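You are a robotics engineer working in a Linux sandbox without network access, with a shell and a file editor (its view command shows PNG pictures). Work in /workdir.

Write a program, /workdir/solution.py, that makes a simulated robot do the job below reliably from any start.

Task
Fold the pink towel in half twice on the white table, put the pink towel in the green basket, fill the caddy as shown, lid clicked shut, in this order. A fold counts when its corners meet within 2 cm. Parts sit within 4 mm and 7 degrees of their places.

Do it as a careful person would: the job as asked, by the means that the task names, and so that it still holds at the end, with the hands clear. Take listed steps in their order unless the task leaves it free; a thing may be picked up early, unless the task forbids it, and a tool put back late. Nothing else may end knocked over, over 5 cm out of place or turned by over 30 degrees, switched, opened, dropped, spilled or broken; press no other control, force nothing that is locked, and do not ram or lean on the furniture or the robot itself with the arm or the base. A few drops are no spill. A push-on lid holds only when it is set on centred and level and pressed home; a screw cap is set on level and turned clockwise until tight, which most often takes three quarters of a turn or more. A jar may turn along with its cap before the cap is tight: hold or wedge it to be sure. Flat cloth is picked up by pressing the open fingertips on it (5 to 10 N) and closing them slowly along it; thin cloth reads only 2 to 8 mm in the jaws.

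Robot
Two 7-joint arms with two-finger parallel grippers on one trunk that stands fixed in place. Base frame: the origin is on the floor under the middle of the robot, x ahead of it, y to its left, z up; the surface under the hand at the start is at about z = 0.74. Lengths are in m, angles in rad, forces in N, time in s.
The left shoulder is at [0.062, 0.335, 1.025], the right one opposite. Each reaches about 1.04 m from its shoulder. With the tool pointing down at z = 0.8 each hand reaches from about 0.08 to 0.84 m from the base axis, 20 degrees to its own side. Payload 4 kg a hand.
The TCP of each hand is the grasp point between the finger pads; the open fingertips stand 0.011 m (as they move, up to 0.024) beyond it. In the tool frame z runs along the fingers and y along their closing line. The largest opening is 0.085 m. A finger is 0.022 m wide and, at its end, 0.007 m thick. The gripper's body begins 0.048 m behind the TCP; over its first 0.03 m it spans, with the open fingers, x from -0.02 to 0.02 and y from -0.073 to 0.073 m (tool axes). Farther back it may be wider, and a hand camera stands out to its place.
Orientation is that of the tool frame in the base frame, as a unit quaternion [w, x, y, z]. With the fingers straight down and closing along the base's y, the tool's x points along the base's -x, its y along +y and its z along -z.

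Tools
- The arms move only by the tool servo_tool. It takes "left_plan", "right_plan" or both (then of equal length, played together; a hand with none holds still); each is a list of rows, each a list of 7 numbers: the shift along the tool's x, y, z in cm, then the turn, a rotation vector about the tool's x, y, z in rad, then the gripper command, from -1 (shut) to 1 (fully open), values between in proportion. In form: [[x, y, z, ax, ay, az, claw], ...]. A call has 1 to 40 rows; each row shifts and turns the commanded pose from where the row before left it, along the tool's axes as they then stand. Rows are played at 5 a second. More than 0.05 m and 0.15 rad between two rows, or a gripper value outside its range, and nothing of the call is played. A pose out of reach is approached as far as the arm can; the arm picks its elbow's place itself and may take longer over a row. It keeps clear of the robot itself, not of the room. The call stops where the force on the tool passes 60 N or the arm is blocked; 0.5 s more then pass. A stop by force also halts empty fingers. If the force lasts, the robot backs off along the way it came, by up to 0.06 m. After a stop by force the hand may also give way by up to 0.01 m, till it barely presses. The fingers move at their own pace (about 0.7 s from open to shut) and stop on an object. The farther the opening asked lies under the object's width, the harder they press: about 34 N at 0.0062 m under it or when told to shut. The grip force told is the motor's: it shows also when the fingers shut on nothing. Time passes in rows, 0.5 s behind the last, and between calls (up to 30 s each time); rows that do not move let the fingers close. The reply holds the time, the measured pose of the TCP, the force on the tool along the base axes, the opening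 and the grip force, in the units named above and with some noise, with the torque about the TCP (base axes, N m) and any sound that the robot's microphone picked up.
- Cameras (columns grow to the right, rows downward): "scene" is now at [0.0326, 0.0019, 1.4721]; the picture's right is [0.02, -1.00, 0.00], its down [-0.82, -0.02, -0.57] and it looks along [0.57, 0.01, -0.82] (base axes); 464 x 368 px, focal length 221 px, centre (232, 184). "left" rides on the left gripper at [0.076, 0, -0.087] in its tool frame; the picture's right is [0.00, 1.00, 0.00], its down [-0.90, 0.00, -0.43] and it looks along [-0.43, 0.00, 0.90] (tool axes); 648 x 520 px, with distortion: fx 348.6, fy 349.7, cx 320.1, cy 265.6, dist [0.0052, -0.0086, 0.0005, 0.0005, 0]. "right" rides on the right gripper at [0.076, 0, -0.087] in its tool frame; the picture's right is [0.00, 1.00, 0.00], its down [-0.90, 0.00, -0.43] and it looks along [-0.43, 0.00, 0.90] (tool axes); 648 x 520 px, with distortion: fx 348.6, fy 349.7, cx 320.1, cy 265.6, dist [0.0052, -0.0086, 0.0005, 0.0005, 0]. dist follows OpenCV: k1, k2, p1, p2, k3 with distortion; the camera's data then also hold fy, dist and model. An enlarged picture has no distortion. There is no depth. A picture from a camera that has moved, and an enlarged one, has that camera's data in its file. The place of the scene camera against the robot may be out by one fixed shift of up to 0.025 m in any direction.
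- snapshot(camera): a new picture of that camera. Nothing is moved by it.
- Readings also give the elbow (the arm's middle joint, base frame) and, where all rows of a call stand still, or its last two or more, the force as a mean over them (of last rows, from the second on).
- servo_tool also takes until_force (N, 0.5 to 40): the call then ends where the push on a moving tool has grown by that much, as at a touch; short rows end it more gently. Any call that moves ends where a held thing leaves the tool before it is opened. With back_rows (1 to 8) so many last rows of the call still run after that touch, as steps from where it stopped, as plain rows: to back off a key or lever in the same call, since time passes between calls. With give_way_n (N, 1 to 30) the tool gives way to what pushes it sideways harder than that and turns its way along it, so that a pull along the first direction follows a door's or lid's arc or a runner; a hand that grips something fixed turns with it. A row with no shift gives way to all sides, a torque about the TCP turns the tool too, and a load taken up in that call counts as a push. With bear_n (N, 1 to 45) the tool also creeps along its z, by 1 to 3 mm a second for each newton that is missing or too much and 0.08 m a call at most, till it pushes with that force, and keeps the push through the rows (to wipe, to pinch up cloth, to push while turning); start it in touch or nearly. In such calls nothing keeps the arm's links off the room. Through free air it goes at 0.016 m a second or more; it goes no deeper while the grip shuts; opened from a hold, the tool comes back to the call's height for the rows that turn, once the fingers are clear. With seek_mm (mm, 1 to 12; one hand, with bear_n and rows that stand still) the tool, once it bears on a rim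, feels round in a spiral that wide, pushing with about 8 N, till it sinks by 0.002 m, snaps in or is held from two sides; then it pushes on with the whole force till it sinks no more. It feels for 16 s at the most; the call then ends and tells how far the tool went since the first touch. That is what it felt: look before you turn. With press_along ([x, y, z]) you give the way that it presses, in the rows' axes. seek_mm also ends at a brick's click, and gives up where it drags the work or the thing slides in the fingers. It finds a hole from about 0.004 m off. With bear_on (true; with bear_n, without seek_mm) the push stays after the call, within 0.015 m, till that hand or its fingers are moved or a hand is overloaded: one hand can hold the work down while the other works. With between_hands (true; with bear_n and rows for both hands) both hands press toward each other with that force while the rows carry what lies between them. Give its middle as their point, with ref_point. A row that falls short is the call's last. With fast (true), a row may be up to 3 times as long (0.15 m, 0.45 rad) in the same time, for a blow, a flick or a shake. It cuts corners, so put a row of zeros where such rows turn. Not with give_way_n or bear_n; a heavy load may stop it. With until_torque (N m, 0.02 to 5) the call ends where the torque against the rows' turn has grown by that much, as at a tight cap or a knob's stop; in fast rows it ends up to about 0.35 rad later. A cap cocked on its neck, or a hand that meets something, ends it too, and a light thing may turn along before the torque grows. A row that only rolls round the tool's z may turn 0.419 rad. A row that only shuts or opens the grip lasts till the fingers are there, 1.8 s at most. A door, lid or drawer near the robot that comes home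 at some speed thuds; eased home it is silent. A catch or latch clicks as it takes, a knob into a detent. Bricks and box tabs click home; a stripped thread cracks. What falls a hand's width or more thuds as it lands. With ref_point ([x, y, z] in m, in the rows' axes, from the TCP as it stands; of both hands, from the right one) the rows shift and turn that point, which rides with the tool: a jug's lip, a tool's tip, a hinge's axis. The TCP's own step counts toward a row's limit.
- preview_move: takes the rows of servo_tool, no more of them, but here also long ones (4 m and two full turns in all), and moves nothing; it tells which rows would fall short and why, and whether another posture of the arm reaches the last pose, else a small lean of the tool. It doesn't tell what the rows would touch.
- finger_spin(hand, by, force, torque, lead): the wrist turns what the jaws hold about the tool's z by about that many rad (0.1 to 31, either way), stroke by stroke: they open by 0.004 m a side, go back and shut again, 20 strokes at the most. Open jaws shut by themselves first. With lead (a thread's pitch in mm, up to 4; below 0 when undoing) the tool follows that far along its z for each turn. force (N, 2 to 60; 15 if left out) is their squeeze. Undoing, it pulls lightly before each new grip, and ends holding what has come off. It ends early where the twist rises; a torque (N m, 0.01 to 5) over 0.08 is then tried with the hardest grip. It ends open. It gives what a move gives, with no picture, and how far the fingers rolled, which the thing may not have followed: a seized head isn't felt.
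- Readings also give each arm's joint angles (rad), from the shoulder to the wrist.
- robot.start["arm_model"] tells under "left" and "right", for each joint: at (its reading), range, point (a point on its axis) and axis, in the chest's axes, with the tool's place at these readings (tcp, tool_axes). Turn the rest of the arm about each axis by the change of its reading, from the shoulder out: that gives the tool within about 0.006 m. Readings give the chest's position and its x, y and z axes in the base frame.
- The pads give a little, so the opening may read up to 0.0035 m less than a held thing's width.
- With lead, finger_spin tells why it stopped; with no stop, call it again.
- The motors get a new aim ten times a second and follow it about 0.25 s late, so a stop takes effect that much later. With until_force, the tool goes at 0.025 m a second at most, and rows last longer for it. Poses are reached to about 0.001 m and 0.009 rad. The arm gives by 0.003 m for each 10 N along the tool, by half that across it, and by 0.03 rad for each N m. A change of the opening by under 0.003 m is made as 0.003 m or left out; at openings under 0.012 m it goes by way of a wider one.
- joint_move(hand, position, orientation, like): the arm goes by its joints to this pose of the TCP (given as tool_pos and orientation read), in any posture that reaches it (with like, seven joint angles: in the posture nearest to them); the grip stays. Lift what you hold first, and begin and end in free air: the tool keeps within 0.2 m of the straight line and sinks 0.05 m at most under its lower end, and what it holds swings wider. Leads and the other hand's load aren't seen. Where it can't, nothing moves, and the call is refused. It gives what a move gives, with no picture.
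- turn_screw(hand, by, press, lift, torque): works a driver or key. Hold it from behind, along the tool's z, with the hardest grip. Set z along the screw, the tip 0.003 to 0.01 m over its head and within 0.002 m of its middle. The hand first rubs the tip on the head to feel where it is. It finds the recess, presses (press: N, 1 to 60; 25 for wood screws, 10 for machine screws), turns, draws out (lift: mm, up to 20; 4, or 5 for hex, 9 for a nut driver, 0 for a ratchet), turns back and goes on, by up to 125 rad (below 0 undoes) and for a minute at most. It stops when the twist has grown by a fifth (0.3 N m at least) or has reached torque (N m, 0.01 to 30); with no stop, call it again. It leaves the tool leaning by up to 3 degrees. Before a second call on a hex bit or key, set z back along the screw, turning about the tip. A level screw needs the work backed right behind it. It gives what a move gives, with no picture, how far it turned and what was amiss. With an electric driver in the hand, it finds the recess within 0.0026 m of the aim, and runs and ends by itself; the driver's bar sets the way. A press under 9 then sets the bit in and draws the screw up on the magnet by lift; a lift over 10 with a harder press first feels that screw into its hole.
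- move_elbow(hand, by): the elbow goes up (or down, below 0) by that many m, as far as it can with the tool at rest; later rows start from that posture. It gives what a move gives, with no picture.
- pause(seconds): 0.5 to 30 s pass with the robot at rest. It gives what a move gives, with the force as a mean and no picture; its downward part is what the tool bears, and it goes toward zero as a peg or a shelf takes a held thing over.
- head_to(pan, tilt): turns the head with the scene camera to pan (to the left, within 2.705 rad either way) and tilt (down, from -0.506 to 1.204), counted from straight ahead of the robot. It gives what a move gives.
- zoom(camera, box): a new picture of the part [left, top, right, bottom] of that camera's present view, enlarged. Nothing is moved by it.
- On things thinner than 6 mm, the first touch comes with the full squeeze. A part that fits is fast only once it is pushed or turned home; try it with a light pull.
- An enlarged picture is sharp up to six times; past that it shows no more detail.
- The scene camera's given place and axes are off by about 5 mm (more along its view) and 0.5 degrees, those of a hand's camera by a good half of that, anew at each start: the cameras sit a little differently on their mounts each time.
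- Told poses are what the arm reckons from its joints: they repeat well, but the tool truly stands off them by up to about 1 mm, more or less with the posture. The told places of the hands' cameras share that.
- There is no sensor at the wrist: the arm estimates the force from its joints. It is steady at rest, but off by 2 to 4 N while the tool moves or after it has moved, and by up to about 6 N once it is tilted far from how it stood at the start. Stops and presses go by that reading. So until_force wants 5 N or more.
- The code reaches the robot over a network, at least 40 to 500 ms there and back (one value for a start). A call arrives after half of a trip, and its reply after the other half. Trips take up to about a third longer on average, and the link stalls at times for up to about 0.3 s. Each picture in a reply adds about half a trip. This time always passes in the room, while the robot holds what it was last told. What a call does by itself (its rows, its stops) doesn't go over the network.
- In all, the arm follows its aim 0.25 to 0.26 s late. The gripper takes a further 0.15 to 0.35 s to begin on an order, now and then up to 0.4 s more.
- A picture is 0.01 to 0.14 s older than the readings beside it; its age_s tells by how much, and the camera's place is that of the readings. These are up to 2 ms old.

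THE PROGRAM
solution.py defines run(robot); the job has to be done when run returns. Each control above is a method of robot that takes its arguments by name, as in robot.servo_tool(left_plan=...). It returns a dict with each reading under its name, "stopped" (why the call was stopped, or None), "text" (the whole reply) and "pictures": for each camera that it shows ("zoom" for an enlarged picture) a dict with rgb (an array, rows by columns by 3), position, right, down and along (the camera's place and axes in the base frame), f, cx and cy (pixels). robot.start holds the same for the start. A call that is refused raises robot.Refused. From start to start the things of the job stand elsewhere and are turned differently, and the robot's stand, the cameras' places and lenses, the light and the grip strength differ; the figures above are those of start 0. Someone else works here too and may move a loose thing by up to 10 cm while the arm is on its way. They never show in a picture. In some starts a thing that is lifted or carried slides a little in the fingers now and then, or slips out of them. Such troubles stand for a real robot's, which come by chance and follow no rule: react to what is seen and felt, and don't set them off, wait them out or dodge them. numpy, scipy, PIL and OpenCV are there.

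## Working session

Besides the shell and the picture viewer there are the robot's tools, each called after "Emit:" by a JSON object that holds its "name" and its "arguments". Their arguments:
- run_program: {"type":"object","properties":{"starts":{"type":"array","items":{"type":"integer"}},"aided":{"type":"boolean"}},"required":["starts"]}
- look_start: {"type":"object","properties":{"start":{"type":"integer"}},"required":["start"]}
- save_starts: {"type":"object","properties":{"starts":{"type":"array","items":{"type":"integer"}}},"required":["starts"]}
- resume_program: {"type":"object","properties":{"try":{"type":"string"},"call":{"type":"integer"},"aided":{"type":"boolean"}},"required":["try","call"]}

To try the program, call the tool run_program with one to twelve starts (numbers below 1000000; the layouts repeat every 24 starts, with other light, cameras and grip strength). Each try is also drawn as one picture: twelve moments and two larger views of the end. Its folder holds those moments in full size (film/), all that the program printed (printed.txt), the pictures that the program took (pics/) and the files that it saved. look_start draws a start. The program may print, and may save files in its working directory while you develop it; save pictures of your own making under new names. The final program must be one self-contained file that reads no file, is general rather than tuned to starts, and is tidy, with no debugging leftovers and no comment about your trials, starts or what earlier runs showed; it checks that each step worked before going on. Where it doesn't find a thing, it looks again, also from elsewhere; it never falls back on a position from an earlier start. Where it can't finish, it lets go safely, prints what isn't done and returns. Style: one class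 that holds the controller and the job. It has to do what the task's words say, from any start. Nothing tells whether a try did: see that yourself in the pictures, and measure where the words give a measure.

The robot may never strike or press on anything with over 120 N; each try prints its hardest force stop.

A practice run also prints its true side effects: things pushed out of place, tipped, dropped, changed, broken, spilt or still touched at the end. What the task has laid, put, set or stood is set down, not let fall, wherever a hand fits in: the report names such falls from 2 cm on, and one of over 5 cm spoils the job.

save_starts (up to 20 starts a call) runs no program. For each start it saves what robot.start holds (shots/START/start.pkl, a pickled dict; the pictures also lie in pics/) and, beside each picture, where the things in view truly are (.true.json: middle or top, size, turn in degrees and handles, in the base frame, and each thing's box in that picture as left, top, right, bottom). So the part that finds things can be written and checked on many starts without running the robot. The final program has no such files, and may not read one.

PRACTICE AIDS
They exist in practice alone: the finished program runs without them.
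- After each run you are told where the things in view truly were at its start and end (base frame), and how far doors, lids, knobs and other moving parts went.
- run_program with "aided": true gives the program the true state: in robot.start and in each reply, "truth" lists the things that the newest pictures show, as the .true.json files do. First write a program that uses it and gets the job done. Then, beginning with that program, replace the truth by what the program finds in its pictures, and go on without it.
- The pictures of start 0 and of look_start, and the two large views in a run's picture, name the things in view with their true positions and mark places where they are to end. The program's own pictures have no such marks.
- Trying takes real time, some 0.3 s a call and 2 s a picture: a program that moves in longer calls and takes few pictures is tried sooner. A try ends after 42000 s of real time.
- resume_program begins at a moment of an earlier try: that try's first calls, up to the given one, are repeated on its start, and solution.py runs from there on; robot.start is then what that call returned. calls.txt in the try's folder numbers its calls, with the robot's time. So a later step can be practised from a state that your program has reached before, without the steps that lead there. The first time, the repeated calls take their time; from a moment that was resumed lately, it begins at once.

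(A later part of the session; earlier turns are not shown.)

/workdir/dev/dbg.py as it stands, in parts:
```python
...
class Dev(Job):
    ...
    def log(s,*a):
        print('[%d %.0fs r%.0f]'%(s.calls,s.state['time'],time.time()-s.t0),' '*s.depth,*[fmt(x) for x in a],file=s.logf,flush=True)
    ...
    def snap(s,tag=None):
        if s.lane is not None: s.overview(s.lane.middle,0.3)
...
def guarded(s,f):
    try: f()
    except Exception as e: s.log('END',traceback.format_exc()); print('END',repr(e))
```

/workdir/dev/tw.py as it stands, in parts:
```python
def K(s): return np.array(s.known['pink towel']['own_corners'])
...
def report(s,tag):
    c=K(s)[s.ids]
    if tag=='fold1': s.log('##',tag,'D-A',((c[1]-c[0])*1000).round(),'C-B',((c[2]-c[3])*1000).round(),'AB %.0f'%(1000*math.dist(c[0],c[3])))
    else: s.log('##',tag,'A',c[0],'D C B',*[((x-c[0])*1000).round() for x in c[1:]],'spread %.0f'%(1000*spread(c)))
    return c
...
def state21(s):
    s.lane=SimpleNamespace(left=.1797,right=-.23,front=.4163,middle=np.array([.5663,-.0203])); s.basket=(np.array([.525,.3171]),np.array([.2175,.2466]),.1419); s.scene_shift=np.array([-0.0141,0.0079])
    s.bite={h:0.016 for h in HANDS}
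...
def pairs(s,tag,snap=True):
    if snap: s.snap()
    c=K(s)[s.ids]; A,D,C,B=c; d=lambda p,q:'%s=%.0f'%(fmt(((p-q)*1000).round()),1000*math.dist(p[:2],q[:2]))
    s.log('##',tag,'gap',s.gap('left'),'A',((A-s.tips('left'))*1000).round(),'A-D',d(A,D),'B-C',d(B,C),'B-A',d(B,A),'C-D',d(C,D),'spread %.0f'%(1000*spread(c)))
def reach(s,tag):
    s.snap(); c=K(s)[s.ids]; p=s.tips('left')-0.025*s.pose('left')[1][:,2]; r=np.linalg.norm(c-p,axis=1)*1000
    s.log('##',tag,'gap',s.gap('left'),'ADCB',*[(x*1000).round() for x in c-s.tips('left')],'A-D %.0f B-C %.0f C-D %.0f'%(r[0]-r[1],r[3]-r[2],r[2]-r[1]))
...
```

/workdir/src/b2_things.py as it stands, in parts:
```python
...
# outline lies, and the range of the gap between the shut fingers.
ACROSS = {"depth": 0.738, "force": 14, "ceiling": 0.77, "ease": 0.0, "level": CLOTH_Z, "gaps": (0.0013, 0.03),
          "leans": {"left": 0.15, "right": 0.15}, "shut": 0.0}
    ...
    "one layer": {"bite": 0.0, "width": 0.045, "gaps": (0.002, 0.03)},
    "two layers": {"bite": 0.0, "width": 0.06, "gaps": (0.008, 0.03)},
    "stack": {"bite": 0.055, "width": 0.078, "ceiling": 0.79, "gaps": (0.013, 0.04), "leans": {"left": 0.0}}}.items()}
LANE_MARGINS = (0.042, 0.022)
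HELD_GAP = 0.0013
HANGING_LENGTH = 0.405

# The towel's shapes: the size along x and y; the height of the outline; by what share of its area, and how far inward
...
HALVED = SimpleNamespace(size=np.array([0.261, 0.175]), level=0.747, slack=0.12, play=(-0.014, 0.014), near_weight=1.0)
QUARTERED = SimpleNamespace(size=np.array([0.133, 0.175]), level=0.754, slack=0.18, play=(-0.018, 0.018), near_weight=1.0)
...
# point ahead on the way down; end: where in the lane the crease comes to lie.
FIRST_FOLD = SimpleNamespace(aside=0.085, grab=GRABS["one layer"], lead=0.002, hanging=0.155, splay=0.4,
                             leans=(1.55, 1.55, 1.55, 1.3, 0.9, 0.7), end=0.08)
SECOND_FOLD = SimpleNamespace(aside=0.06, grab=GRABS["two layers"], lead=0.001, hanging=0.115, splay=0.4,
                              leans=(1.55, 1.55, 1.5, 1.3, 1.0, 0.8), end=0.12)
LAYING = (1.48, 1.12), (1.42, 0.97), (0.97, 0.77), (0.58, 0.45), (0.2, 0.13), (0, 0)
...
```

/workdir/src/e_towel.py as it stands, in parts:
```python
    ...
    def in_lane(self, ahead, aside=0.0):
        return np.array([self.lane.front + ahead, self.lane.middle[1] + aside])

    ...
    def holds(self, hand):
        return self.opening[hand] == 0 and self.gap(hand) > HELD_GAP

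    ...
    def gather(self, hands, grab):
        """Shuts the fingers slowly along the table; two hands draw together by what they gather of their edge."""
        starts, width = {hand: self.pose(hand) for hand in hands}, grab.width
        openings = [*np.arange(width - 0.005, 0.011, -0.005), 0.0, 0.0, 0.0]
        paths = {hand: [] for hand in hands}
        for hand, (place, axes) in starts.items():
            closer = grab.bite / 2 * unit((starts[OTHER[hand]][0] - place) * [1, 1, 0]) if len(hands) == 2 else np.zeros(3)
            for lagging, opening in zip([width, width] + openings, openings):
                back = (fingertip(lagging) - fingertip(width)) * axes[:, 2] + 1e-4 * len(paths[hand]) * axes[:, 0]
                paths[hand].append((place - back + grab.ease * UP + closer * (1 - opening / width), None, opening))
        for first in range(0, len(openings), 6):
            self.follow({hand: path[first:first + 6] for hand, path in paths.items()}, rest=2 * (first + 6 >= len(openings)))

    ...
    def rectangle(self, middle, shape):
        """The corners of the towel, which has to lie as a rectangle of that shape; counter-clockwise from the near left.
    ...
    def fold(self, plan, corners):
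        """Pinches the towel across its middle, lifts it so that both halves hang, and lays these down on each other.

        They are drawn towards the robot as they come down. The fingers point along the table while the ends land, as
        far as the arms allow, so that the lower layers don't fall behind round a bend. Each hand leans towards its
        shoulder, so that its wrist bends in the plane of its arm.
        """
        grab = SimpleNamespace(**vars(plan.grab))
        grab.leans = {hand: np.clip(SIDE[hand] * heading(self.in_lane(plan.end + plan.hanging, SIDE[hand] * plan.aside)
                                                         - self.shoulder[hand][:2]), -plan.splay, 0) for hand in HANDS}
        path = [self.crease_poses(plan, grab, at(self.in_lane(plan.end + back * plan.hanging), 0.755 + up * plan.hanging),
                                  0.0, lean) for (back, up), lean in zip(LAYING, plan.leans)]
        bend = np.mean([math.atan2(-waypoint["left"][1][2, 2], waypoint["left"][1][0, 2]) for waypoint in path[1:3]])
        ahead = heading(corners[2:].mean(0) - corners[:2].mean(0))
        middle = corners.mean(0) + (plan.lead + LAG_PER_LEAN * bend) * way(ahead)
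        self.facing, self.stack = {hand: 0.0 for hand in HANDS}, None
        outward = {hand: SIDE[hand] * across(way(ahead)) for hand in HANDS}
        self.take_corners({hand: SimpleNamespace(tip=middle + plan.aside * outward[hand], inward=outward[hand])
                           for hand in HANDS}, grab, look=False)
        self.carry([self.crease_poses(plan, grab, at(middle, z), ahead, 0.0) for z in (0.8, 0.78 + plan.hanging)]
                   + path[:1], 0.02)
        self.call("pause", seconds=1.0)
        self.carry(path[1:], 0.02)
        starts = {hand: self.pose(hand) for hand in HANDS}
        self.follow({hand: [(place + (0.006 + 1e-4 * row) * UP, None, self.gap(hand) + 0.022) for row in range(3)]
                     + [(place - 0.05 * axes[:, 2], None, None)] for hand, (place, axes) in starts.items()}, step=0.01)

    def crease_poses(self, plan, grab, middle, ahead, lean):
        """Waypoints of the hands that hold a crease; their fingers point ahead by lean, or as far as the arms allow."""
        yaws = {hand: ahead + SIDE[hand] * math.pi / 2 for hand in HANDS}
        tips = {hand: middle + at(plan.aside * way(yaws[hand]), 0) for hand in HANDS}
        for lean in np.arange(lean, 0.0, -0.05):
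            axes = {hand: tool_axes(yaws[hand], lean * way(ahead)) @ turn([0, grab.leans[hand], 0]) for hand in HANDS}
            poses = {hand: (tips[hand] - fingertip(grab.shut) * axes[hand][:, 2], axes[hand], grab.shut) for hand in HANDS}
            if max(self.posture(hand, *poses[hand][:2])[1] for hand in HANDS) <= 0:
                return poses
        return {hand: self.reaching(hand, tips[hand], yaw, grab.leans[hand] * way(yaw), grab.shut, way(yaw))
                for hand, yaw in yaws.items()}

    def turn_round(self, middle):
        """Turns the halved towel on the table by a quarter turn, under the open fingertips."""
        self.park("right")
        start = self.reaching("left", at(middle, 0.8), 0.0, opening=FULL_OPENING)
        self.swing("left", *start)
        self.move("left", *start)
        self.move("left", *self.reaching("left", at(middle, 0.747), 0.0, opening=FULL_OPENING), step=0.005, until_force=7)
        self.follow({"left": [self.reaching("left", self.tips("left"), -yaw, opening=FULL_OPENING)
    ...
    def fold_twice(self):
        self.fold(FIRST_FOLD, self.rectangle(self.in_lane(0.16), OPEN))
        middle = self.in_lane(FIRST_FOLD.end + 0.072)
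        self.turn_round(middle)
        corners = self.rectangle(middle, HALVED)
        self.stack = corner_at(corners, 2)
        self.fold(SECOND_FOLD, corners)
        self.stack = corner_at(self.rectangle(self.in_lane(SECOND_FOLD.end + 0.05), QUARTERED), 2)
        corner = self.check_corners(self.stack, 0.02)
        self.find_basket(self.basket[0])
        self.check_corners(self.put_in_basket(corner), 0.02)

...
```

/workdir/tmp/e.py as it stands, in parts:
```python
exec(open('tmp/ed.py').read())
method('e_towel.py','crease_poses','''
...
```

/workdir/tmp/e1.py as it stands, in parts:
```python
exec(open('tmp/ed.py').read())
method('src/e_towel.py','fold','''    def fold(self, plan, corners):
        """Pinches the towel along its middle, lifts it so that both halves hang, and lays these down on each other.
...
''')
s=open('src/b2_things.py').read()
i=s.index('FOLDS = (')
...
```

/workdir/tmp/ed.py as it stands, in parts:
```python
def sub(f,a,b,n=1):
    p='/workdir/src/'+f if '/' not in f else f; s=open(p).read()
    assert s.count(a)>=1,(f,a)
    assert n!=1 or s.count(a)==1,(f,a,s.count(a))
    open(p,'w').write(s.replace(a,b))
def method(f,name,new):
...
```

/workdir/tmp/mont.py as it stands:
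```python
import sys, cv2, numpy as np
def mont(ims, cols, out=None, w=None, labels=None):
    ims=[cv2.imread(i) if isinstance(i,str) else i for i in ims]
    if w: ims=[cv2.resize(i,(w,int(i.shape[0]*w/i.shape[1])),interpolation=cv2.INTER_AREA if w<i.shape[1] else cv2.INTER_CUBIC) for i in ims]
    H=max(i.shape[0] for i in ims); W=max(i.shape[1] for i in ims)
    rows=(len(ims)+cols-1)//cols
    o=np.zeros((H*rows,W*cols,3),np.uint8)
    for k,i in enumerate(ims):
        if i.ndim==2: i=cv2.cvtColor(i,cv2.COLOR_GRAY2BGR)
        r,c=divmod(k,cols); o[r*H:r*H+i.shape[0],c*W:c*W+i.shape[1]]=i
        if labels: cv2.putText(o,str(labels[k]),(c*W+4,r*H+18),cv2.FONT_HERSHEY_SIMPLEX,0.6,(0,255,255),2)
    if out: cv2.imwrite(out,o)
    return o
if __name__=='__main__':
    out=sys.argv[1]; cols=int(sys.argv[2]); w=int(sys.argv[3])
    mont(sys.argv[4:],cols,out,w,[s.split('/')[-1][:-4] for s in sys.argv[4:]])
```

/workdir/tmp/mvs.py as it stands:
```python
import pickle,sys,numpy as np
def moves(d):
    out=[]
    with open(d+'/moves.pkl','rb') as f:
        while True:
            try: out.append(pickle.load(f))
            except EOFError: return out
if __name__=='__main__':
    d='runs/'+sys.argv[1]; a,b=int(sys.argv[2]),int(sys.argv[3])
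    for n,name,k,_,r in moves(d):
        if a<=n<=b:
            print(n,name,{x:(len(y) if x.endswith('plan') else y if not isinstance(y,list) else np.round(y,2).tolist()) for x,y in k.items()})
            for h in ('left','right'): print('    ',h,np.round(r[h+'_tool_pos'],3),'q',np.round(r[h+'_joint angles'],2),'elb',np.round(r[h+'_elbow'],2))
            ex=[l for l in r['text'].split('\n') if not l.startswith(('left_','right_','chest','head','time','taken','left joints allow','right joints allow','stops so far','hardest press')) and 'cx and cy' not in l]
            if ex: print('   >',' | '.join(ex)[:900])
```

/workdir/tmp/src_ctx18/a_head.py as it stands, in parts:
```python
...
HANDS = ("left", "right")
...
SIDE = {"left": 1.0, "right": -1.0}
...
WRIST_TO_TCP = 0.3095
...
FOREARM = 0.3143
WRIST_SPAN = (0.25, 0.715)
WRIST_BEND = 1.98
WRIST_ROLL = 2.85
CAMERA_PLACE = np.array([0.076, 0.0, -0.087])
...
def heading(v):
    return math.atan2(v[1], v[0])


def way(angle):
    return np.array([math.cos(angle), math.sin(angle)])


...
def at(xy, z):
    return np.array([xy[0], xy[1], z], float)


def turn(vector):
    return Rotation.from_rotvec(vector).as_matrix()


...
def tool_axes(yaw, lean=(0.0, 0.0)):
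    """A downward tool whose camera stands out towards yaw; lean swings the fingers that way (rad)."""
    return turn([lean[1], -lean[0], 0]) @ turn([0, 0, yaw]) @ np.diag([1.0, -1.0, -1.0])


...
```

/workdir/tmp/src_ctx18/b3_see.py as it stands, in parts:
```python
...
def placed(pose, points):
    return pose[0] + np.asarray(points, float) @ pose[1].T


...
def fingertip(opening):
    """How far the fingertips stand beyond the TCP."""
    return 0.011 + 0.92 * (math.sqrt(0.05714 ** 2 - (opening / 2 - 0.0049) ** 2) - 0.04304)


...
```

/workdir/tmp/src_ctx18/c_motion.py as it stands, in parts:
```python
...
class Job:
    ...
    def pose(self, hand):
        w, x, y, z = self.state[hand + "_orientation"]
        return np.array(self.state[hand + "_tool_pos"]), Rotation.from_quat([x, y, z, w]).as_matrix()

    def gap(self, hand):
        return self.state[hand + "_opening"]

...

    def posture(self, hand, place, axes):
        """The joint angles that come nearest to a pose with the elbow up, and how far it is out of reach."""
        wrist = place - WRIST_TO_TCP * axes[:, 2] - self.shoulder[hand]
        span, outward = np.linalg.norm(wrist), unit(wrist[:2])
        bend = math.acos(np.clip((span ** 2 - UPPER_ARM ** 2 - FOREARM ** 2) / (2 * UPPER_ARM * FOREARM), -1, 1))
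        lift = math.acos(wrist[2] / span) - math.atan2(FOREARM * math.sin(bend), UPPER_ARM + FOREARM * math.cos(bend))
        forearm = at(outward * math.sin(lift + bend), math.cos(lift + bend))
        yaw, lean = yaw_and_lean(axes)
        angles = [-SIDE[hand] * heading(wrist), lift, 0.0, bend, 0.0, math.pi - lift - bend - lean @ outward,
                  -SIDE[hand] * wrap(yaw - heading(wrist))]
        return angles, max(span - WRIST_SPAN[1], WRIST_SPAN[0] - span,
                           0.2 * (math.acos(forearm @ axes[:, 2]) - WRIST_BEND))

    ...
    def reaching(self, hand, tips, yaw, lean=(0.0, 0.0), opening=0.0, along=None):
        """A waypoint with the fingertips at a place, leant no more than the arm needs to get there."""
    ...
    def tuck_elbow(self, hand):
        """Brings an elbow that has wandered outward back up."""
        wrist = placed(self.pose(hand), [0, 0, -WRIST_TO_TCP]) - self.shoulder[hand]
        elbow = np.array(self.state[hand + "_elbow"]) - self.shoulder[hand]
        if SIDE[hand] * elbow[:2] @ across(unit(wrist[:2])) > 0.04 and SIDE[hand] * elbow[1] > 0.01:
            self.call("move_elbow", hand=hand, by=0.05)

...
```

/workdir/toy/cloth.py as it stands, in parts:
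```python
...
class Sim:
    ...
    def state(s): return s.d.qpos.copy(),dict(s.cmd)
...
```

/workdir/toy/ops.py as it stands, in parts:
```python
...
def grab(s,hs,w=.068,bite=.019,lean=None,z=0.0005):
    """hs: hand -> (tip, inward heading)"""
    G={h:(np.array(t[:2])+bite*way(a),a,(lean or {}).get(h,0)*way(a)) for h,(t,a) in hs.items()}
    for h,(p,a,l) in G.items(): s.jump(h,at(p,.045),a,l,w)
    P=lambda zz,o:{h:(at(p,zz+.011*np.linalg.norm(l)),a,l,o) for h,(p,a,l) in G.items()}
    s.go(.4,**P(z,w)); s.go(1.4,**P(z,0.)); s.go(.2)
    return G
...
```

```bash
cd /workdir; for s in 19 2 0 5 17 18 22 23; do echo "== $s"; grep -h "##\|END" runs/074_start$s/log.txt | sed 's/^\[[^]]*\] *## //' | grep -v "^up\|^mid" | cut -c1-190; done
```

```text
== 19
VARIANT 0.085 {left:-0.3405 right:-0.4}
leans 1.55 1.55 1.1 0.75 0.55 0.45
leant  l q3 -0.45 q5 0.19 q6 -1.71 q7 -1.14 elb 0.37 1.21 r q3 0.10 q5 -0.16 q6 -1.59 q7 -1.67 elb -0.13 1.25
end  l q3 -0.12 q5 0.57 q6 -0.28 q7 -2.39 elb 0.30 1.41 r q3 -0.26 q5 -0.17 q6 -0.24 q7 -1.93 elb -0.25 1.40
VARIANT 0.085 {left:-0.25 right:-0.25}
leans 1.55 1.55 1.1 0.8 0.6 0.5
leant  l q3 -0.03 q5 -0.09 q6 -1.75 q7 -1.56 elb 0.22 1.24 r q3 0.73 q5 -0.48 q6 -1.24 q7 -2.18 elb 0.03 1.19
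end  l q3 -0.27 q5 -0.31 q6 -0.28 q7 -1.64 elb 0.30 1.41 r q3 0.35 q5 -0.05 q6 -0.12 q7 -2.24 elb -0.17 1.40
VARIANT 0.06 {left:-0.3821 right:-0.4}
leans 1.55 1.55 1.4 0.9 0.7 0.6
leant  l q3 -0.47 q5 0.28 q6 -1.79 q7 -1.04 elb 0.37 1.15 r q3 0.20 q5 -0.29 q6 -1.63 q7 -1.79 elb -0.06 1.20
end  l q3 -0.26 q5 0.11 q6 -0.52 q7 -1.90 elb 0.30 1.39 r q3 -0.21 q5 -0.32 q6 -0.43 q7 -1.78 elb -0.22 1.38
VARIANT 0.06 {left:-0.2 right:-0.2}
leans 1.55 1.55 1.45 0.95 0.75 0.7
leant  l q3 0.48 q5 -0.47 q6 -1.65 q7 -2.13 elb 0.02 1.16 r q3 0.82 q5 -0.69 q6 -1.07 q7 -2.26 elb 0.07 1.11
end  l q3 0.20 q5 -0.21 q6 -0.58 q7 -1.91 elb 0.19 1.39 r q3 0.61 q5 -0.29 q6 -0.27 q7 -2.16 elb -0.08 1.36
== 2
VARIANT 0.085 {left:-0.3159 right:-0.4}
leans 1.55 1.5 0.85 0.6 0.45 0.35
leant  l q3 -0.52 q5 0.25 q6 -1.83 q7 -1.01 elb 0.41 1.19 r q3 0.28 q5 -0.31 q6 -1.58 q7 -1.84 elb -0.06 1.24
end  l q3 -0.55 q5 0.20 q6 -0.08 q7 -2.00 elb 0.37 1.42 r q3 -0.27 q5 -0.25 q6 -0.09 q7 -1.96 elb -0.25 1.40
VARIANT 0.085 {left:-0.25 right:-0.25}
leans 1.55 1.5 0.9 0.65 0.45 0.35
leant  l q3 -0.14 q5 0.01 q6 -1.93 q7 -1.45 elb 0.27 1.22 r q3 0.89 q5 -0.55 q6 -1.11 q7 -2.33 elb 0.07 1.15
end  l q3 -1.77 q5 -1.52 q6 -1.32 q7 -0.38 elb 0.55 1.17 r q3 0.16 q5 0.06 q6 0.09 q7 -2.40 elb -0.19 1.41
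VARIANT 0.06 {left:-0.3613 right:-0.4}
leans 1.45 1.45 0.9 0.7 0.55 0.45
leant  l q3 -0.45 q5 0.23 q6 -1.83 q7 -1.09 elb 0.37 1.17 r q3 0.25 q5 -0.37 q6 -1.49 q7 -1.87 elb -0.04 1.23
end  l q3 -0.30 q5 0.43 q6 -0.27 q7 -2.21 elb 0.33 1.41 r q3 -0.15 q5 -0.32 q6 -0.19 q7 -1.89 elb -0.21 1.39
VARIANT 0.06 {left:-0.2 right:-0.2}
leans 1.5 1.45 0.95 0.75 0.6 0.55
leant  l q3 0.32 q5 -0.40 q6 -1.81 q7 -2.04 elb 0.07 1.18 r q3 1.11 q5 -0.59 q6 -0.75 q7 -2.60 elb 0.09 1.04
end  l q3 -0.18 q5 -0.44 q6 -0.37 q7 -1.57 elb 0.27 1.41 r q3 0.59 q5 0.09 q6 -0.02 q7 -2.55 elb -0.10 1.38
== 0
VARIANT 0.085 {left:-0.4 right:-0.4}
leans 1.55 1.55 1.5 0.95 0.65 0.55
leant  l q3 -0.25 q5 0.09 q6 -1.62 q7 -1.36 elb 0.27 1.24 r q3 -0.68 q5 0.20 q6 -1.55 q7 -0.93 elb -0.40 1.18
end  l q3 -0.17 q5 0.12 q6 -0.45 q7 -2.05 elb 0.27 1.40 r q3 -1.11 q5 -0.83 q6 -0.73 q7 -0.94 elb -0.43 1.32
VARIANT 0.085 {left:-0.25 right:-0.25}
leans 1.55 1.55 1.55 1.3 0.75 0.65
leant  l q3 0.37 q5 -0.31 q6 -1.51 q7 -1.90 elb 0.08 1.24 r q3 0.41 q5 -0.30 q6 -1.52 q7 -1.95 elb -0.07 1.23
end  l q3 -0.61 q5 -0.79 q6 -0.72 q7 -1.31 elb 0.28 1.38 r q3 -1.61 q5 -1.10 q6 -1.65 q7 -0.67 elb -0.40 1.13
VARIANT 0.06 {left:-0.4 right:-0.4}
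leans 1.55 1.55 1.5 1.3 0.85 0.75
leant  l q3 -0.54 q5 0.14 q6 -1.72 q7 -1.04 elb 0.32 1.15 r q3 -0.58 q5 0.19 q6 -1.71 q7 -0.98 elb -0.34 1.14
end  l q3 -0.81 q5 -0.53 q6 -0.95 q7 -1.25 elb 0.33 1.32 r q3 -1.09 q5 -0.66 q6 -1.11 q7 -0.98 elb -0.40 1.26
VARIANT 0.06 {left:-0.2 right:-0.2}
leans 1.55 1.55 1.5 1.3 1 0.8
leant  l q3 -0.02 q5 -0.45 q6 -1.67 q7 -1.62 elb 0.11 1.20 r q3 0.64 q5 -0.56 q6 -1.37 q7 -2.20 elb 0.03 1.15
end  l q3 -0.38 q5 -0.81 q6 -0.86 q7 -1.40 elb 0.20 1.36 r q3 0.45 q5 -0.27 q6 -0.61 q7 -2.06 elb -0.10 1.36
== 5
VARIANT 0.085 {left:-0.3862 right:-0.4}
leans 1.5 1.2 0.8 0.55 0.35 0.25
leant STOP stopped in row 7 (left hand): the arm wa l q3 -0.67 q5 0.24 q6 -0.32 q7 -1.82 elb 0.39 1.42 r q3 -0.41 q5 -0.24 q6 -0.35 q7 -1.63 elb -0.30 1.41
end  l q3 -0.74 q5 0.00 q6 0.01 q7 -1.85 elb 0.39 1.41 r q3 -0.44 q5 -0.28 q6 0.00 q7 -1.89 elb -0.29 1.41
VARIANT 0.085 {left:-0.25 right:-0.25}
leans 1.55 1.5 0.85 0.6 0.4 0.35
leant STOP a hand fell short l q3 -0.90 q5 -0.40 q6 -1.33 q7 -1.07 elb 0.40 1.31 r q3 0.76 q5 -0.28 q6 -1.01 q7 -2.20 elb -0.01 1.29
end STOP a hand fell short l q3 -1.37 q5 -0.65 q6 -1.50 q7 -0.66 elb 0.48 1.21 r q3 0.73 q5 -0.24 q6 -0.93 q7 -2.22 elb -0.03 1.31
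VARIANT 0.06 {left:-0.4 right:-0.4}
leans 1.45 1.4 0.8 0.65 0.5 0.4
leant STOP a hand fell short l q3 -1.03 q5 -0.23 q6 -1.30 q7 -0.88 elb 0.47 1.23 r q3 0.07 q5 -0.22 q6 -1.27 q7 -1.81 elb -0.12 1.31
end STOP stopped in row 1 (left hand): the arm wa l q3 -1.22 q5 -0.32 q6 -1.38 q7 -0.66 elb 0.49 1.17 r q3 0.07 q5 -0.28 q6 -1.39 q7 -1.81 elb -0.10 1.29
VARIANT 0.06 {left:-0.2 right:-0.2}
leans 1.5 1.5 0.9 0.7 0.6 0.5
leant  l q3 -0.03 q5 -0.47 q6 -1.94 q7 -1.77 elb 0.11 1.19 r q3 1.03 q5 -0.61 q6 -0.86 q7 -2.57 elb 0.09 1.06
end  l q3 -0.78 q5 -1.13 q6 -0.53 q7 -0.99 elb 0.33 1.40 r q3 0.55 q5 0.11 q6 -0.02 q7 -2.54 elb -0.13 1.39
== 17
VARIANT 0.085 {left:0 right:-0.4}
leans 1.15 1.05 0.75 0.55 0.4 0.3
leant  l q3 -0.37 q5 0.01 q6 -1.07 q7 -1.34 elb 0.43 1.37 r q3 0.93 q5 -0.13 q6 -0.37 q7 -2.47 elb 0.03 1.25
end  l q3 -0.04 q5 -0.19 q6 0.14 q7 -1.25 elb 0.35 1.44 r q3 0.08 q5 -0.03 q6 0.21 q7 -2.52 elb -0.11 1.36
VARIANT 0.085 {left:0 right:-0.25}
leans 1.15 1.05 0.75 0.55 0.4 0.3
leant  l q3 -0.38 q5 0.00 q6 -1.07 q7 -1.33 elb 0.43 1.37 r q3 1.14 q5 0.27 q6 -0.08 q7 -3.04 elb 0.05 1.20
end  l q3 -0.06 q5 -0.20 q6 0.14 q7 -1.24 elb 0.35 1.43 r q3 0.30 q5 -0.12 q6 0.46 q7 -2.51 elb -0.07 1.35
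VARIANT 0.06 {left:0 right:-0.4}
leans 1 0.95 0.75 0.6 0.45 0.4
leant  l q3 -0.07 q5 0.01 q6 -0.92 q7 -1.53 elb 0.36 1.38 r q3 0.79 q5 -0.10 q6 -0.24 q7 -2.48 elb 0.02 1.26
end  l q3 -0.03 q5 -0.06 q6 -0.01 q7 -1.48 elb 0.34 1.43 r q3 0.23 q5 -0.12 q6 0.19 q7 -2.44 elb -0.08 1.34
VARIANT 0.06 {left:-0.2 right:-0.2}
leans 1.1 1.05 0.8 0.65 0.5 0.45
leant  l q3 -0.87 q5 0.08 q6 -0.96 q7 -0.89 elb 0.60 1.27 r q3 1.08 q5 0.20 q6 0.07 q7 -3.06 elb 0.06 1.17
end  l q3 -0.54 q5 1.13 q6 -0.13 q7 -2.40 elb 0.44 1.42 r q3 0.51 q5 -0.10 q6 0.49 q7 -2.59 elb -0.03 1.32
== 18
VARIANT 0.085 {left:0 right:-0.4}
leans 1.55 1.55 1.5 1 0.7 0.6
leant  l q3 -0.19 q5 0.21 q6 -1.58 q7 -1.40 elb 0.45 1.24 r q3 0.91 q5 -0.64 q6 -0.66 q7 -2.03 elb 0.07 1.12
end  l q3 -0.12 q5 0.23 q6 -0.34 q7 -1.58 elb 0.39 1.41 r q3 0.41 q5 -0.40 q6 0.04 q7 -2.12 elb -0.04 1.32
VARIANT 0.085 {left:0 right:-0.25}
leans 1.55 1.55 1.5 1 0.7 0.6
leant  l q3 -0.21 q5 0.22 q6 -1.58 q7 -1.38 elb 0.45 1.24 r q3 1.54 q5 -0.50 q6 -0.09 q7 -2.78 elb 0.08 0.96
end  l q3 -0.15 q5 0.22 q6 -0.33 q7 -1.57 elb 0.40 1.41 r q3 0.68 q5 -0.35 q6 0.30 q7 -2.32 elb -0.00 1.29
VARIANT 0.06 {left:0 right:-0.4}
leans 1.55 1.55 1.45 1.05 0.85 0.75
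leant  l q3 -0.12 q5 0.15 q6 -1.76 q7 -1.43 elb 0.41 1.20 r q3 1.31 q5 -0.68 q6 -0.41 q7 -2.47 elb 0.09 0.98
end  l q3 -0.10 q5 0.08 q6 -0.64 q7 -1.51 elb 0.38 1.39 r q3 0.55 q5 -0.14 q6 -0.03 q7 -2.43 elb -0.00 1.28
VARIANT 0.06 {left:-0.2 right:-0.2}
leans 1.55 1.55 1.5 1.3 0.95 0.8
leant  l q3 0.82 q5 0.09 q6 -1.95 q7 -2.34 elb 0.21 1.10 r q3 1.66 q5 -0.36 q6 0.14 q7 -3.08 elb 0.07 0.90
end  l q3 0.53 q5 0.92 q6 -0.99 q7 -2.10 elb 0.34 1.36 r q3 0.98 q5 -0.56 q6 0.32 q7 -2.29 elb 0.05 1.20
== 22
VARIANT 0.085 {left:-0.4 right:-0.3478}
leans 1.55 1.55 1.55 1.3 0.9 0.7
leant  l q3 -0.52 q5 0.12 q6 -1.40 q7 -1.13 elb 0.33 1.21 r q3 -0.58 q5 0.17 q6 -1.44 q7 -1.07 elb -0.39 1.20
end  l q3 -0.56 q5 -0.36 q6 -0.67 q7 -1.46 elb 0.31 1.36 r q3 -1.00 q5 -0.65 q6 -0.85 q7 -0.97 elb -0.43 1.31
VARIANT 0.085 {left:-0.25 right:-0.25}
leans 1.55 1.55 1.55 1.3 0.9 0.7
leant  l q3 0.44 q5 -0.31 q6 -1.32 q7 -1.90 elb 0.07 1.23 r q3 0.12 q5 -0.13 q6 -1.48 q7 -1.68 elb -0.18 1.25
end  l q3 0.06 q5 -0.36 q6 -0.48 q7 -1.77 elb 0.19 1.38 r q3 -0.44 q5 -0.52 q6 -0.63 q7 -1.39 elb -0.30 1.38
VARIANT 0.06 {left:-0.4 right:-0.3842}
leans 1.55 1.55 1.5 1.3 1 0.8
leant  l q3 -0.40 q5 0.08 q6 -1.52 q7 -1.21 elb 0.28 1.18 r q3 -0.56 q5 0.24 q6 -1.52 q7 -1.05 elb -0.37 1.16
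end  l q3 -0.74 q5 -0.52 q6 -0.85 q7 -1.20 elb 0.32 1.31 r q3 -0.89 q5 -0.47 q6 -0.92 q7 -1.05 elb -0.40 1.29
VARIANT 0.06 {left:-0.2 right:-0.2}
leans 1.55 1.55 1.5 1.3 1 0.8
leant  l q3 0.09 q5 -0.43 q6 -1.46 q7 -1.62 elb 0.10 1.20 r q3 0.50 q5 -0.40 q6 -1.41 q7 -2.02 elb -0.04 1.18
end  l q3 -0.26 q5 -0.79 q6 -0.68 q7 -1.32 elb 0.20 1.36 r q3 0.32 q5 -0.16 q6 -0.57 q7 -1.97 elb -0.15 1.36
== 23
VARIANT 0.085 {left:-0.1912 right:-0.4}
leans 1.1 1.05 0.75 0.5 0.35 0.25
leant  l q3 -0.38 q5 -0.04 q6 -0.98 q7 -1.44 elb 0.37 1.38 r q3 0.52 q5 -0.20 q6 -0.67 q7 -2.03 elb -0.08 1.34
end  l q3 -0.45 q5 -0.17 q6 0.17 q7 -1.54 elb 0.36 1.43 r q3 -0.14 q5 -0.17 q6 0.08 q7 -2.22 elb -0.20 1.40
VARIANT 0.085 {left:-0.1912 right:-0.25}
leans 1.1 1.05 0.75 0.5 0.35 0.25
leant  l q3 -0.36 q5 -0.02 q6 -0.98 q7 -1.45 elb 0.37 1.38 r q3 1.05 q5 0.01 q6 -0.39 q7 -2.59 elb 0.01 1.27
end  l q3 -0.49 q5 -0.15 q6 0.15 q7 -1.55 elb 0.37 1.43 r q3 0.07 q5 0.08 q6 0.31 q7 -2.56 elb -0.16 1.39
VARIANT 0.06 {left:-0.2424 right:-0.4}
leans 1 0.95 0.7 0.55 0.45 0.35
leant  l q3 -0.27 q5 0.04 q6 -0.96 q7 -1.55 elb 0.35 1.37 r q3 0.38 q5 -0.29 q6 -0.60 q7 -1.98 elb -0.08 1.33
end  l q3 -0.54 q5 0.02 q6 -0.01 q7 -1.73 elb 0.38 1.42 r q3 0.01 q5 -0.26 q6 0.04 q7 -2.12 elb -0.17 1.38
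VARIANT 0.06 {left:-0.2 right:-0.2}
leans 1 0.95 0.75 0.55 0.45 0.4
leant  l q3 -0.18 q5 -0.03 q6 -0.97 q7 -1.58 elb 0.32 1.37 r q3 1.00 q5 0.06 q6 -0.21 q7 -2.71 elb 0.02 1.26
end  l q3 -0.35 q5 -0.04 q6 -0.07 q7 -1.73 elb 0.34 1.42 r q3 0.38 q5 0.01 q6 0.28 q7 -2.53 elb -0.11 1.37
```

```bash
cd /workdir && cat dev/t7.py; python3 - <<'E'
exec(open('tmp/ed.py').read())
method('src/e_towel.py','crease_poses','''    def crease_poses(self, plan, grab, middle, ahead, lean):
        """Waypoints of the hands that hold a crease; their fingers point ahead by lean, or as far as the arms allow."""
        poses = {}
        for hand in HANDS:
            yaw = ahead + SIDE[hand] * math.pi / 2
            poses[hand] = self.reaching(hand, middle + at(plan.aside * way(yaw), 0), yaw, grab.leans[hand] * way(yaw),
                                        grab.shut, way(yaw))
        for lean in np.arange(0.05, lean + 0.01, 0.05):
            leant = {}
            for hand in HANDS:
                yaw = ahead + SIDE[hand] * math.pi / 2
                axes = tool_axes(yaw, lean * way(ahead)) @ turn([0, grab.leans[hand], 0])
                leant[hand] = middle + at(plan.aside * way(yaw), 0) - fingertip(grab.shut) * axes[:, 2], axes, grab.shut
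            if min(np.linalg.norm(self.wrist(hand, *leant[hand][:2])) for hand in HANDS) < EASY_SPAN:
                break
            if max(self.posture(hand, *leant[hand][:2])[1] for hand in HANDS) <= 0:
                poses = leant
        return poses
''')
sub('src/c_motion.py','''    def posture(self, hand, place, axes):
        """The joint angles that come nearest to a pose with the elbow up, and how far it is out of reach."""
        wrist = place - WRIST_TO_TCP * axes[:, 2] - self.shoulder[hand]
''','''    def wrist(self, hand, place, axes):
        """Where the wrist lies from the shoulder in a pose."""
        return place - WRIST_TO_TCP * axes[:, 2] - self.shoulder[hand]

    def posture(self, hand, place, axes):
        """The joint angles that come nearest to a pose with the elbow up, and how far it is out of reach."""
        wrist = self.wrist(hand, place, axes)
''')
sub('src/c_motion.py','wrist = placed(self.pose(hand), [0, 0, -WRIST_TO_TCP]) - self.shoulder[hand]','wrist = self.wrist(hand, *self.pose(hand))')
sub('src/a_head.py','WRIST_SPAN = (0.25, 0.715)\n','WRIST_SPAN = (0.25, 0.715)\nEASY_SPAN = 0.3\n')
sub('src/e_towel.py','''        grab.leans = {hand: np.clip(SIDE[hand] * heading(self.in_lane(plan.end + plan.hanging, SIDE[hand] * plan.aside)
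                                                         - self.shoulder[hand][:2]), -plan.splay, 0) for hand in HANDS}
        path = [self.crease_poses(plan, grab, at(self.in_lane(plan.end + back * plan.hanging), 0.755 + up * plan.hanging),
''','''        end = self.crease_place(plan)
        grab.leans = {hand: np.clip(0.05 + SIDE[hand] * heading(end + [plan.hanging, SIDE[hand] * plan.aside]
                                                                - self.shoulder[hand][:2]), -0.4, 0) for hand in HANDS}
        path = [self.crease_poses(plan, grab, at(end + [back * plan.hanging, 0], 0.755 + up * plan.hanging),
''')
sub('src/e_towel.py','''    def crease_poses(self''','''    def crease_place(self, plan):
        """Where a fold's crease comes to lie: far enough from the shoulders, as long as the towel stays in the lane."""
        return self.in_lane(np.clip(0.52 - self.lane.front, plan.end, LANE_DEPTH - LAYING[0][0] * plan.hanging))

    def crease_poses(self''')
sub('src/e_towel.py','middle = self.in_lane(FIRST_FOLD.end + 0.072)','middle = self.crease_place(FIRST_FOLD) + [0.072, 0]')
sub('src/e_towel.py','self.rectangle(self.in_lane(SECOND_FOLD.end + 0.05), QUARTERED)','self.rectangle(self.crease_place(SECOND_FOLD) + [0.05, 0], QUARTERED)')
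sub('src/b2_things.py',' splay=0.4,','',2)
sub('src/b2_things.py','LANE_MARGINS = (0.042, 0.022)\n','LANE_MARGINS = (0.042, 0.022)\nLANE_DEPTH = 0.335\n')
sub('src/e_towel.py','openings = [*np.arange(width - 0.005, 0.011, -0.005), 0.0, 0.0, 0.0]','openings = [*np.arange(width - 0.005, max(grab.shut + 0.002, 0.011), -0.005)] + [grab.shut] * 3')
sub('src/e_towel.py','return self.opening[hand] == 0 and self.gap(hand) > HELD_GAP','return self.opening[hand] < LIGHT_GRIP + 0.001 and self.gap(hand) > HELD_GAP')
sub('src/b2_things.py','HELD_GAP = 0.0013\n','HELD_GAP = 0.0013\nLIGHT_GRIP = 0.018\n')
sub('src/b2_things.py','"width": 0.06, "gaps": (0.008, 0.03)}','"width": 0.06, "gaps": (0.008, 0.03), "shut": LIGHT_GRIP}')
import re
s=open('src/b2_things.py').read()
s=s.replace('HELD_GAP = 0.0013\nLIGHT_GRIP = 0.018\n','HELD_GAP = 0.0013\n').replace('ACROSS = {','LIGHT_GRIP = 0.018\nACROSS = {')
open('src/b2_things.py','w').write(s)
E
cat > dev/t8.py <<'E'
def run(robot):
    s=Dev(robot); state21(s)
    def job():
        s.snap(); c=K(s); s.log('corners',*c)
        o=np.argsort(-c[:,1]); l=sorted(o[:2],key=lambda i:c[i,2]); a=l[0]; s.ids=[a,3-a,3-(a^1),a^1]; report(s,'fold1')
        middle=s.in_lane(0.152); s.turn_round(middle); corners=s.rectangle(middle,HALVED); report(s,'fold1')
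        carry=s.carry; n=[0]
        def carry2(w,step=0.035):
            carry(w,step); n[0]+=1
            s.snap(); pairs(s,'carry%d'%n[0],False); s.log('## grip',s.state['left_gripper_force'],s.state['right_gripper_force'],s.gap('right'))
        s.carry=carry2
        s.fold(SECOND_FOLD,corners); s.carry=carry
        try: r=s.rectangle(s.crease_place(SECOND_FOLD)+[0.05,0],QUARTERED)
        finally: pairs(s,'fold2',False)
    guarded(s,job)
E
dev/build.sh dev/tw.py dev/t8.py && python3 tmp/names.py
```

```text
def run(robot):
    s=Dev(robot); state21(s); s.snap(); name_corners(s); report(s,'fold1')
    lay=s.lay_down; carry=s.carry
    def carry2(w,*a):
        carry(w,*a)
        if len(w)==1: s.call('pause',seconds=0.5); reach(s,'leant')
    def lay2(plan):
        reach(s,'hang'); s.carry=carry2; lay(plan); s.carry=carry
    s.lay_down=lay2
    def go():
        middle=s.in_lane(FIRST_FOLD.end+0.072); s.turn_round(middle)
        try: corners=s.rectangle(middle,HALVED)
        finally: report(s,'fold1')
        rect_err(s,corners,'rect')
        s.fold(SECOND_FOLD,corners)
        try: corners=s.rectangle(s.in_lane(SECOND_FOLD.end+0.05),QUARTERED)
        finally: pairs(s,'fold2',False)
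        c=s.check_corners(corner_at(corners,2),0.02)
    guarded(s,go)
undefined set()
unknown attrs set()
unused {'name_corners', 'state9', 'state0', 'framed', 'RUN', 'watch_folds', 'top_view', 'on_plane', 'TAG'} {'work'}
```

Emit:
{"name": "resume_program", "arguments": {"try": "068_start21", "call": 133, "aided": true}}

```text
start 21: the program ran to its end; ended at 453 s after 39 calls; force stops 0; side effects: none; picture: runs/075_start21/film.png
truly, at the start (base frame, m): pink towel middle [0.563, -0.029, 0.757], its own corners [[0.592, -0.018, 0.743], [0.5, 0.065, 0.744], [0.497, -0.156, 0.743], [0.674, -0.138, 0.745]], 43% lying open; white table top [0.78, -0.31, 0.74], turned -90.0 degrees; green basket top [0.527, 0.315, 0.744], turned -82.0 degrees; wash caddy middle [0.687, 0.014, 0.758], turned 101.0 degrees; blue soap dish middle [0.465, -0.299, 0.754], turned -89.0 degrees; yellow soap middle [0.466, -0.412, 0.757], turned -89.0 degrees; red tooth mug middle [0.679, -0.319, 0.788], turned 158.0 degrees; toothpaste tube middle [0.52, -0.183, 0.802], turned 123.0 degrees; wooden comb middle [0.614, -0.412, 0.819], turned -89.0 degrees; orange toothbrush middle [0.668, -0.427, 0.833], turned -89.0 degrees; soap dish lid middle [0.578, -0.326, 0.755], turned 76.0 degrees; green basket middle [0.527, 0.315, 0.76], turned -82.0 degrees; grey toiletries tray middle [0.56, -0.353, 0.762], turned -89.0 degrees
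truly, at the end (base frame, m): pink towel middle [0.599, -0.028, 0.752], its own corners [[0.657, -0.102, 0.743], [0.631, -0.124, 0.752], [0.668, -0.105, 0.754], [0.666, -0.101, 0.749]], 29% lying open; white table top [0.78, -0.31, 0.74], turned -90.0 degrees; green basket top [0.527, 0.315, 0.744], turned -82.0 degrees; wash caddy middle [0.487, -0.687, 0.758], turned -90.0 degrees; blue soap dish middle [0.465, -0.299, 0.754], turned -89.0 degrees; yellow soap middle [0.466, -0.412, 0.757], turned -89.0 degrees; red tooth mug middle [0.679, -0.319, 0.788], turned 158.0 degrees; toothpaste tube middle [0.633, -0.613, 0.802], turned 90.0 degrees; wooden comb middle [0.614, -0.412, 0.819], turned -89.0 degrees; orange toothbrush middle [0.668, -0.427, 0.833], turned -89.0 degrees; soap dish lid middle [0.578, -0.326, 0.755], turned 76.0 degrees; wash caddy leaflet middle [0.937, -0.035, 0.873], turned -105.0 degrees; green basket middle [0.527, 0.315, 0.76], turned -82.0 degrees; grey toiletries tray middle [0.56, -0.353, 0.762], turned -89.0 degrees
```

```bash
cd /workdir; cut -c1-220 runs/075_start21/log.txt; ls runs/075_start21/my
```

```text
[2 344s r3]  TOWEL [0.648 -0.151 0.755] [0.652 0.105 0.747] [0.647 0.113 0.743] [0.648 -0.142 0.743] open 0.52 top 0.761 SPREAD 0.264
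[2 344s r3]  corners [0.648 -0.151 0.755] [0.652 0.105 0.747] [0.647 0.113 0.743] [0.648 -0.142 0.743]
[2 344s r3]  ## fold1 D-A [5 -8 4] C-B [0 -9 12] AB 255
[2 344s r3]  turn_round [0.5683 -0.0203]
[11 371s r142]   TOWEL [0.445 -0.11 0.754] [0.701 -0.096 0.747] [0.708 -0.09 0.743] [0.454 -0.109 0.743] open 0.52 top 0.754 SPREAD 0.2638
[14 380s r166]   TOWEL [0.445 -0.11 0.754] [0.701 -0.096 0.747] [0.708 -0.09 0.743] [0.454 -0.109 0.743] open 0.52 top 0.754 SPREAD 0.2638
[14 380s r166]  rectangle ([0.4309 0.06] [0.4443 -0.1145] [0.7045 -0.0945] [0.6911 0.08]) sides [0.261 0.175 0.261 0.175]
[14 380s r166]  ## fold1 D-A [-7 -6 4] C-B [-9 -1 11] AB 255
[14 380s r166]  fold <> A
[21 408s r344]    gather (0.0185 0.0191) ([0.5655 0.0419 0.7485] [0.5746 -0.0751 0.7496])
[21 408s r344]   take_corners gaps (0.0185 0.0191) bite (0 0) shift [-0.0141 0.0079]
[22 414s r466]   carry (0.0172 0.0176) ([0.7062 0.0399 0.8758] [0.7057 -0.0811 0.8744])
[23 414s r474]   TOWEL [0.72 -0.098 0.755] [0.733 -0.12 0.803] [0.741 -0.098 0.76] [0.728 -0.093 0.755] open 0.13 top 0.884 SPREAD 0.02746
[23 414s r474]   ## carry1 gap 0.0172 A [35 -138 -116] A-D [8 22 -43]=23 B-C [8 5 0]=9 B-A [-13 5 -5]=14 C-D [-13 22 -48]=26 spread 27
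[23 414s r474]   ## grip 0.2 0.8 0.0176
[25 419s r555]    > servo_tool stopped in row 13 (left hand): the held thing left the tool; the commanded pose is now the measured one
[26 421s r581]   carry (0.0168 0.0172) ([0.5362 0.0391 0.7545] [0.5362 -0.0801 0.7552])
[27 421s r585]   TOWEL [0.657 -0.102 0.743] [0.631 -0.124 0.752] [0.668 -0.105 0.754] [0.666 -0.101 0.749] open 0.29 top 0.774 SPREAD 0.04188
[27 421s r585]   ## carry2 gap 0.0168 A [132 -144 -0] A-D [37 19 2]=42 B-C [9 1 6]=9 B-A [-2 4 -5]=4 C-D [26 22 -9]=34 spread 42
[27 421s r585]   ## grip 0.1 0.1 0.0172
[35 442s r664]   TOWEL [0.657 -0.102 0.743] [0.631 -0.124 0.752] [0.668 -0.105 0.754] [0.666 -0.101 0.749] open 0.29 top 0.774 SPREAD 0.04188
[39 453s r695]   TOWEL [0.657 -0.102 0.743] [0.631 -0.124 0.752] [0.668 -0.105 0.754] [0.666 -0.101 0.749] open 0.29 top 0.774 SPREAD 0.04188
[39 453s r695]  rectangle ([0.5328 0.0579] [0.532 -0.1171] [0.665 -0.1177] [0.6658 0.0573]) sides [0.133 0.175 0.133 0.175]
[39 453s r695]  ## fold2 gap 0.0853 A [44 -108 -169] A-D [37 19 2]=42 B-C [9 1 6]=9 B-A [-2 4 -5]=4 C-D [26 22 -9]=34 spread 42
002_snap.pkl
002_snap.png
011_rectangle.pkl
011_rectangle.png
014_rectangle.pkl
014_rectangle.png
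023_snap.pkl
023_snap.png
027_snap.pkl
027_snap.png
035_rectangle.pkl
035_rectangle.png
039_rectangle.pkl
039_rectangle.png
```

```bash
cd /workdir && python3 tmp/mont.py tmp/m.png 3 560 runs/075_start21/my/014_rectangle.png runs/075_start21/my/023_snap.png runs/075_start21/my/027_snap.png runs/075_start21/my/035_rectangle.png runs/075_start21/my/039_rectangle.png $(ls runs/072_start21/my/*rectangle.png | tail -1); python3 tmp/mvs.py 075_start21 20 28 | cut -c1-200
```

```text
20 servo_tool {'left_plan': 6, 'right_plan': 6}
     left [0.565 0.05  0.77 ] q [ 0.15  0.89 -0.27  1.59 -0.3   0.54 -1.71] elb [0.38 0.29 1.29]
     right [ 0.576 -0.083  0.771] q [ 0.12  0.91 -0.24  1.5  -0.25  0.69 -1.57] elb [ 0.39 -0.3   1.28]
21 servo_tool {'left_plan': 7, 'right_plan': 7}
     left [0.564 0.051 0.77 ] q [ 0.14  0.88 -0.28  1.6  -0.3   0.53 -1.7 ] elb [0.38 0.29 1.29]
     right [ 0.575 -0.083  0.772] q [ 0.12  0.9  -0.24  1.5  -0.25  0.69 -1.57] elb [ 0.39 -0.3   1.29]
22 servo_tool {'left_plan': 19, 'right_plan': 19}
     left [0.684 0.049 0.877] q [ 0.17  1.19 -0.37  2.02  0.07 -1.55 -1.23] elb [0.45 0.27 1.18]
     right [ 0.683 -0.089  0.875] q [ 0.08  1.22 -0.39  2.06  0.12 -1.61 -1.2 ] elb [ 0.45 -0.31  1.17]
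24 pause {'seconds': 1.0}
     left [0.684 0.049 0.877] q [ 0.17  1.19 -0.37  2.02  0.07 -1.55 -1.23] elb [0.45 0.27 1.18]
     right [ 0.684 -0.09   0.875] q [ 0.08  1.22 -0.39  2.06  0.12 -1.61 -1.2 ] elb [ 0.45 -0.3   1.17]
25 servo_tool {'left_plan': 13, 'right_plan': 13}
     left [0.522 0.049 0.771] q [ 0.06  1.   -0.63  2.26 -0.34 -0.87 -1.3 ] elb [0.41 0.32 1.26]
     right [ 0.521 -0.088  0.773] q [-0.03  0.99 -0.68  2.31 -0.4  -0.88 -1.22] elb [ 0.41 -0.35  1.26]
   > stopped in row 13 (left hand): the held thing left the tool; the commanded pose is now the measured one
26 servo_tool {'left_plan': 1, 'right_plan': 1}
     left [0.522 0.048 0.771] q [ 0.07  0.99 -0.63  2.26 -0.36 -0.86 -1.3 ] elb [0.41 0.31 1.26]
     right [ 0.522 -0.088  0.772] q [-0.03  0.99 -0.68  2.31 -0.4  -0.88 -1.21] elb [ 0.41 -0.35  1.26]
28 servo_tool {'left_plan': 8, 'right_plan': 8}
     left [0.492 0.069 0.806] q [ 0.03  0.88 -0.67  2.38 -0.39 -0.86 -1.33] elb [0.38 0.33 1.3 ]
     right [ 0.492 -0.106  0.808] q [-0.07  0.87 -0.72  2.42 -0.43 -0.88 -1.24] elb [ 0.38 -0.36  1.3 ]
```

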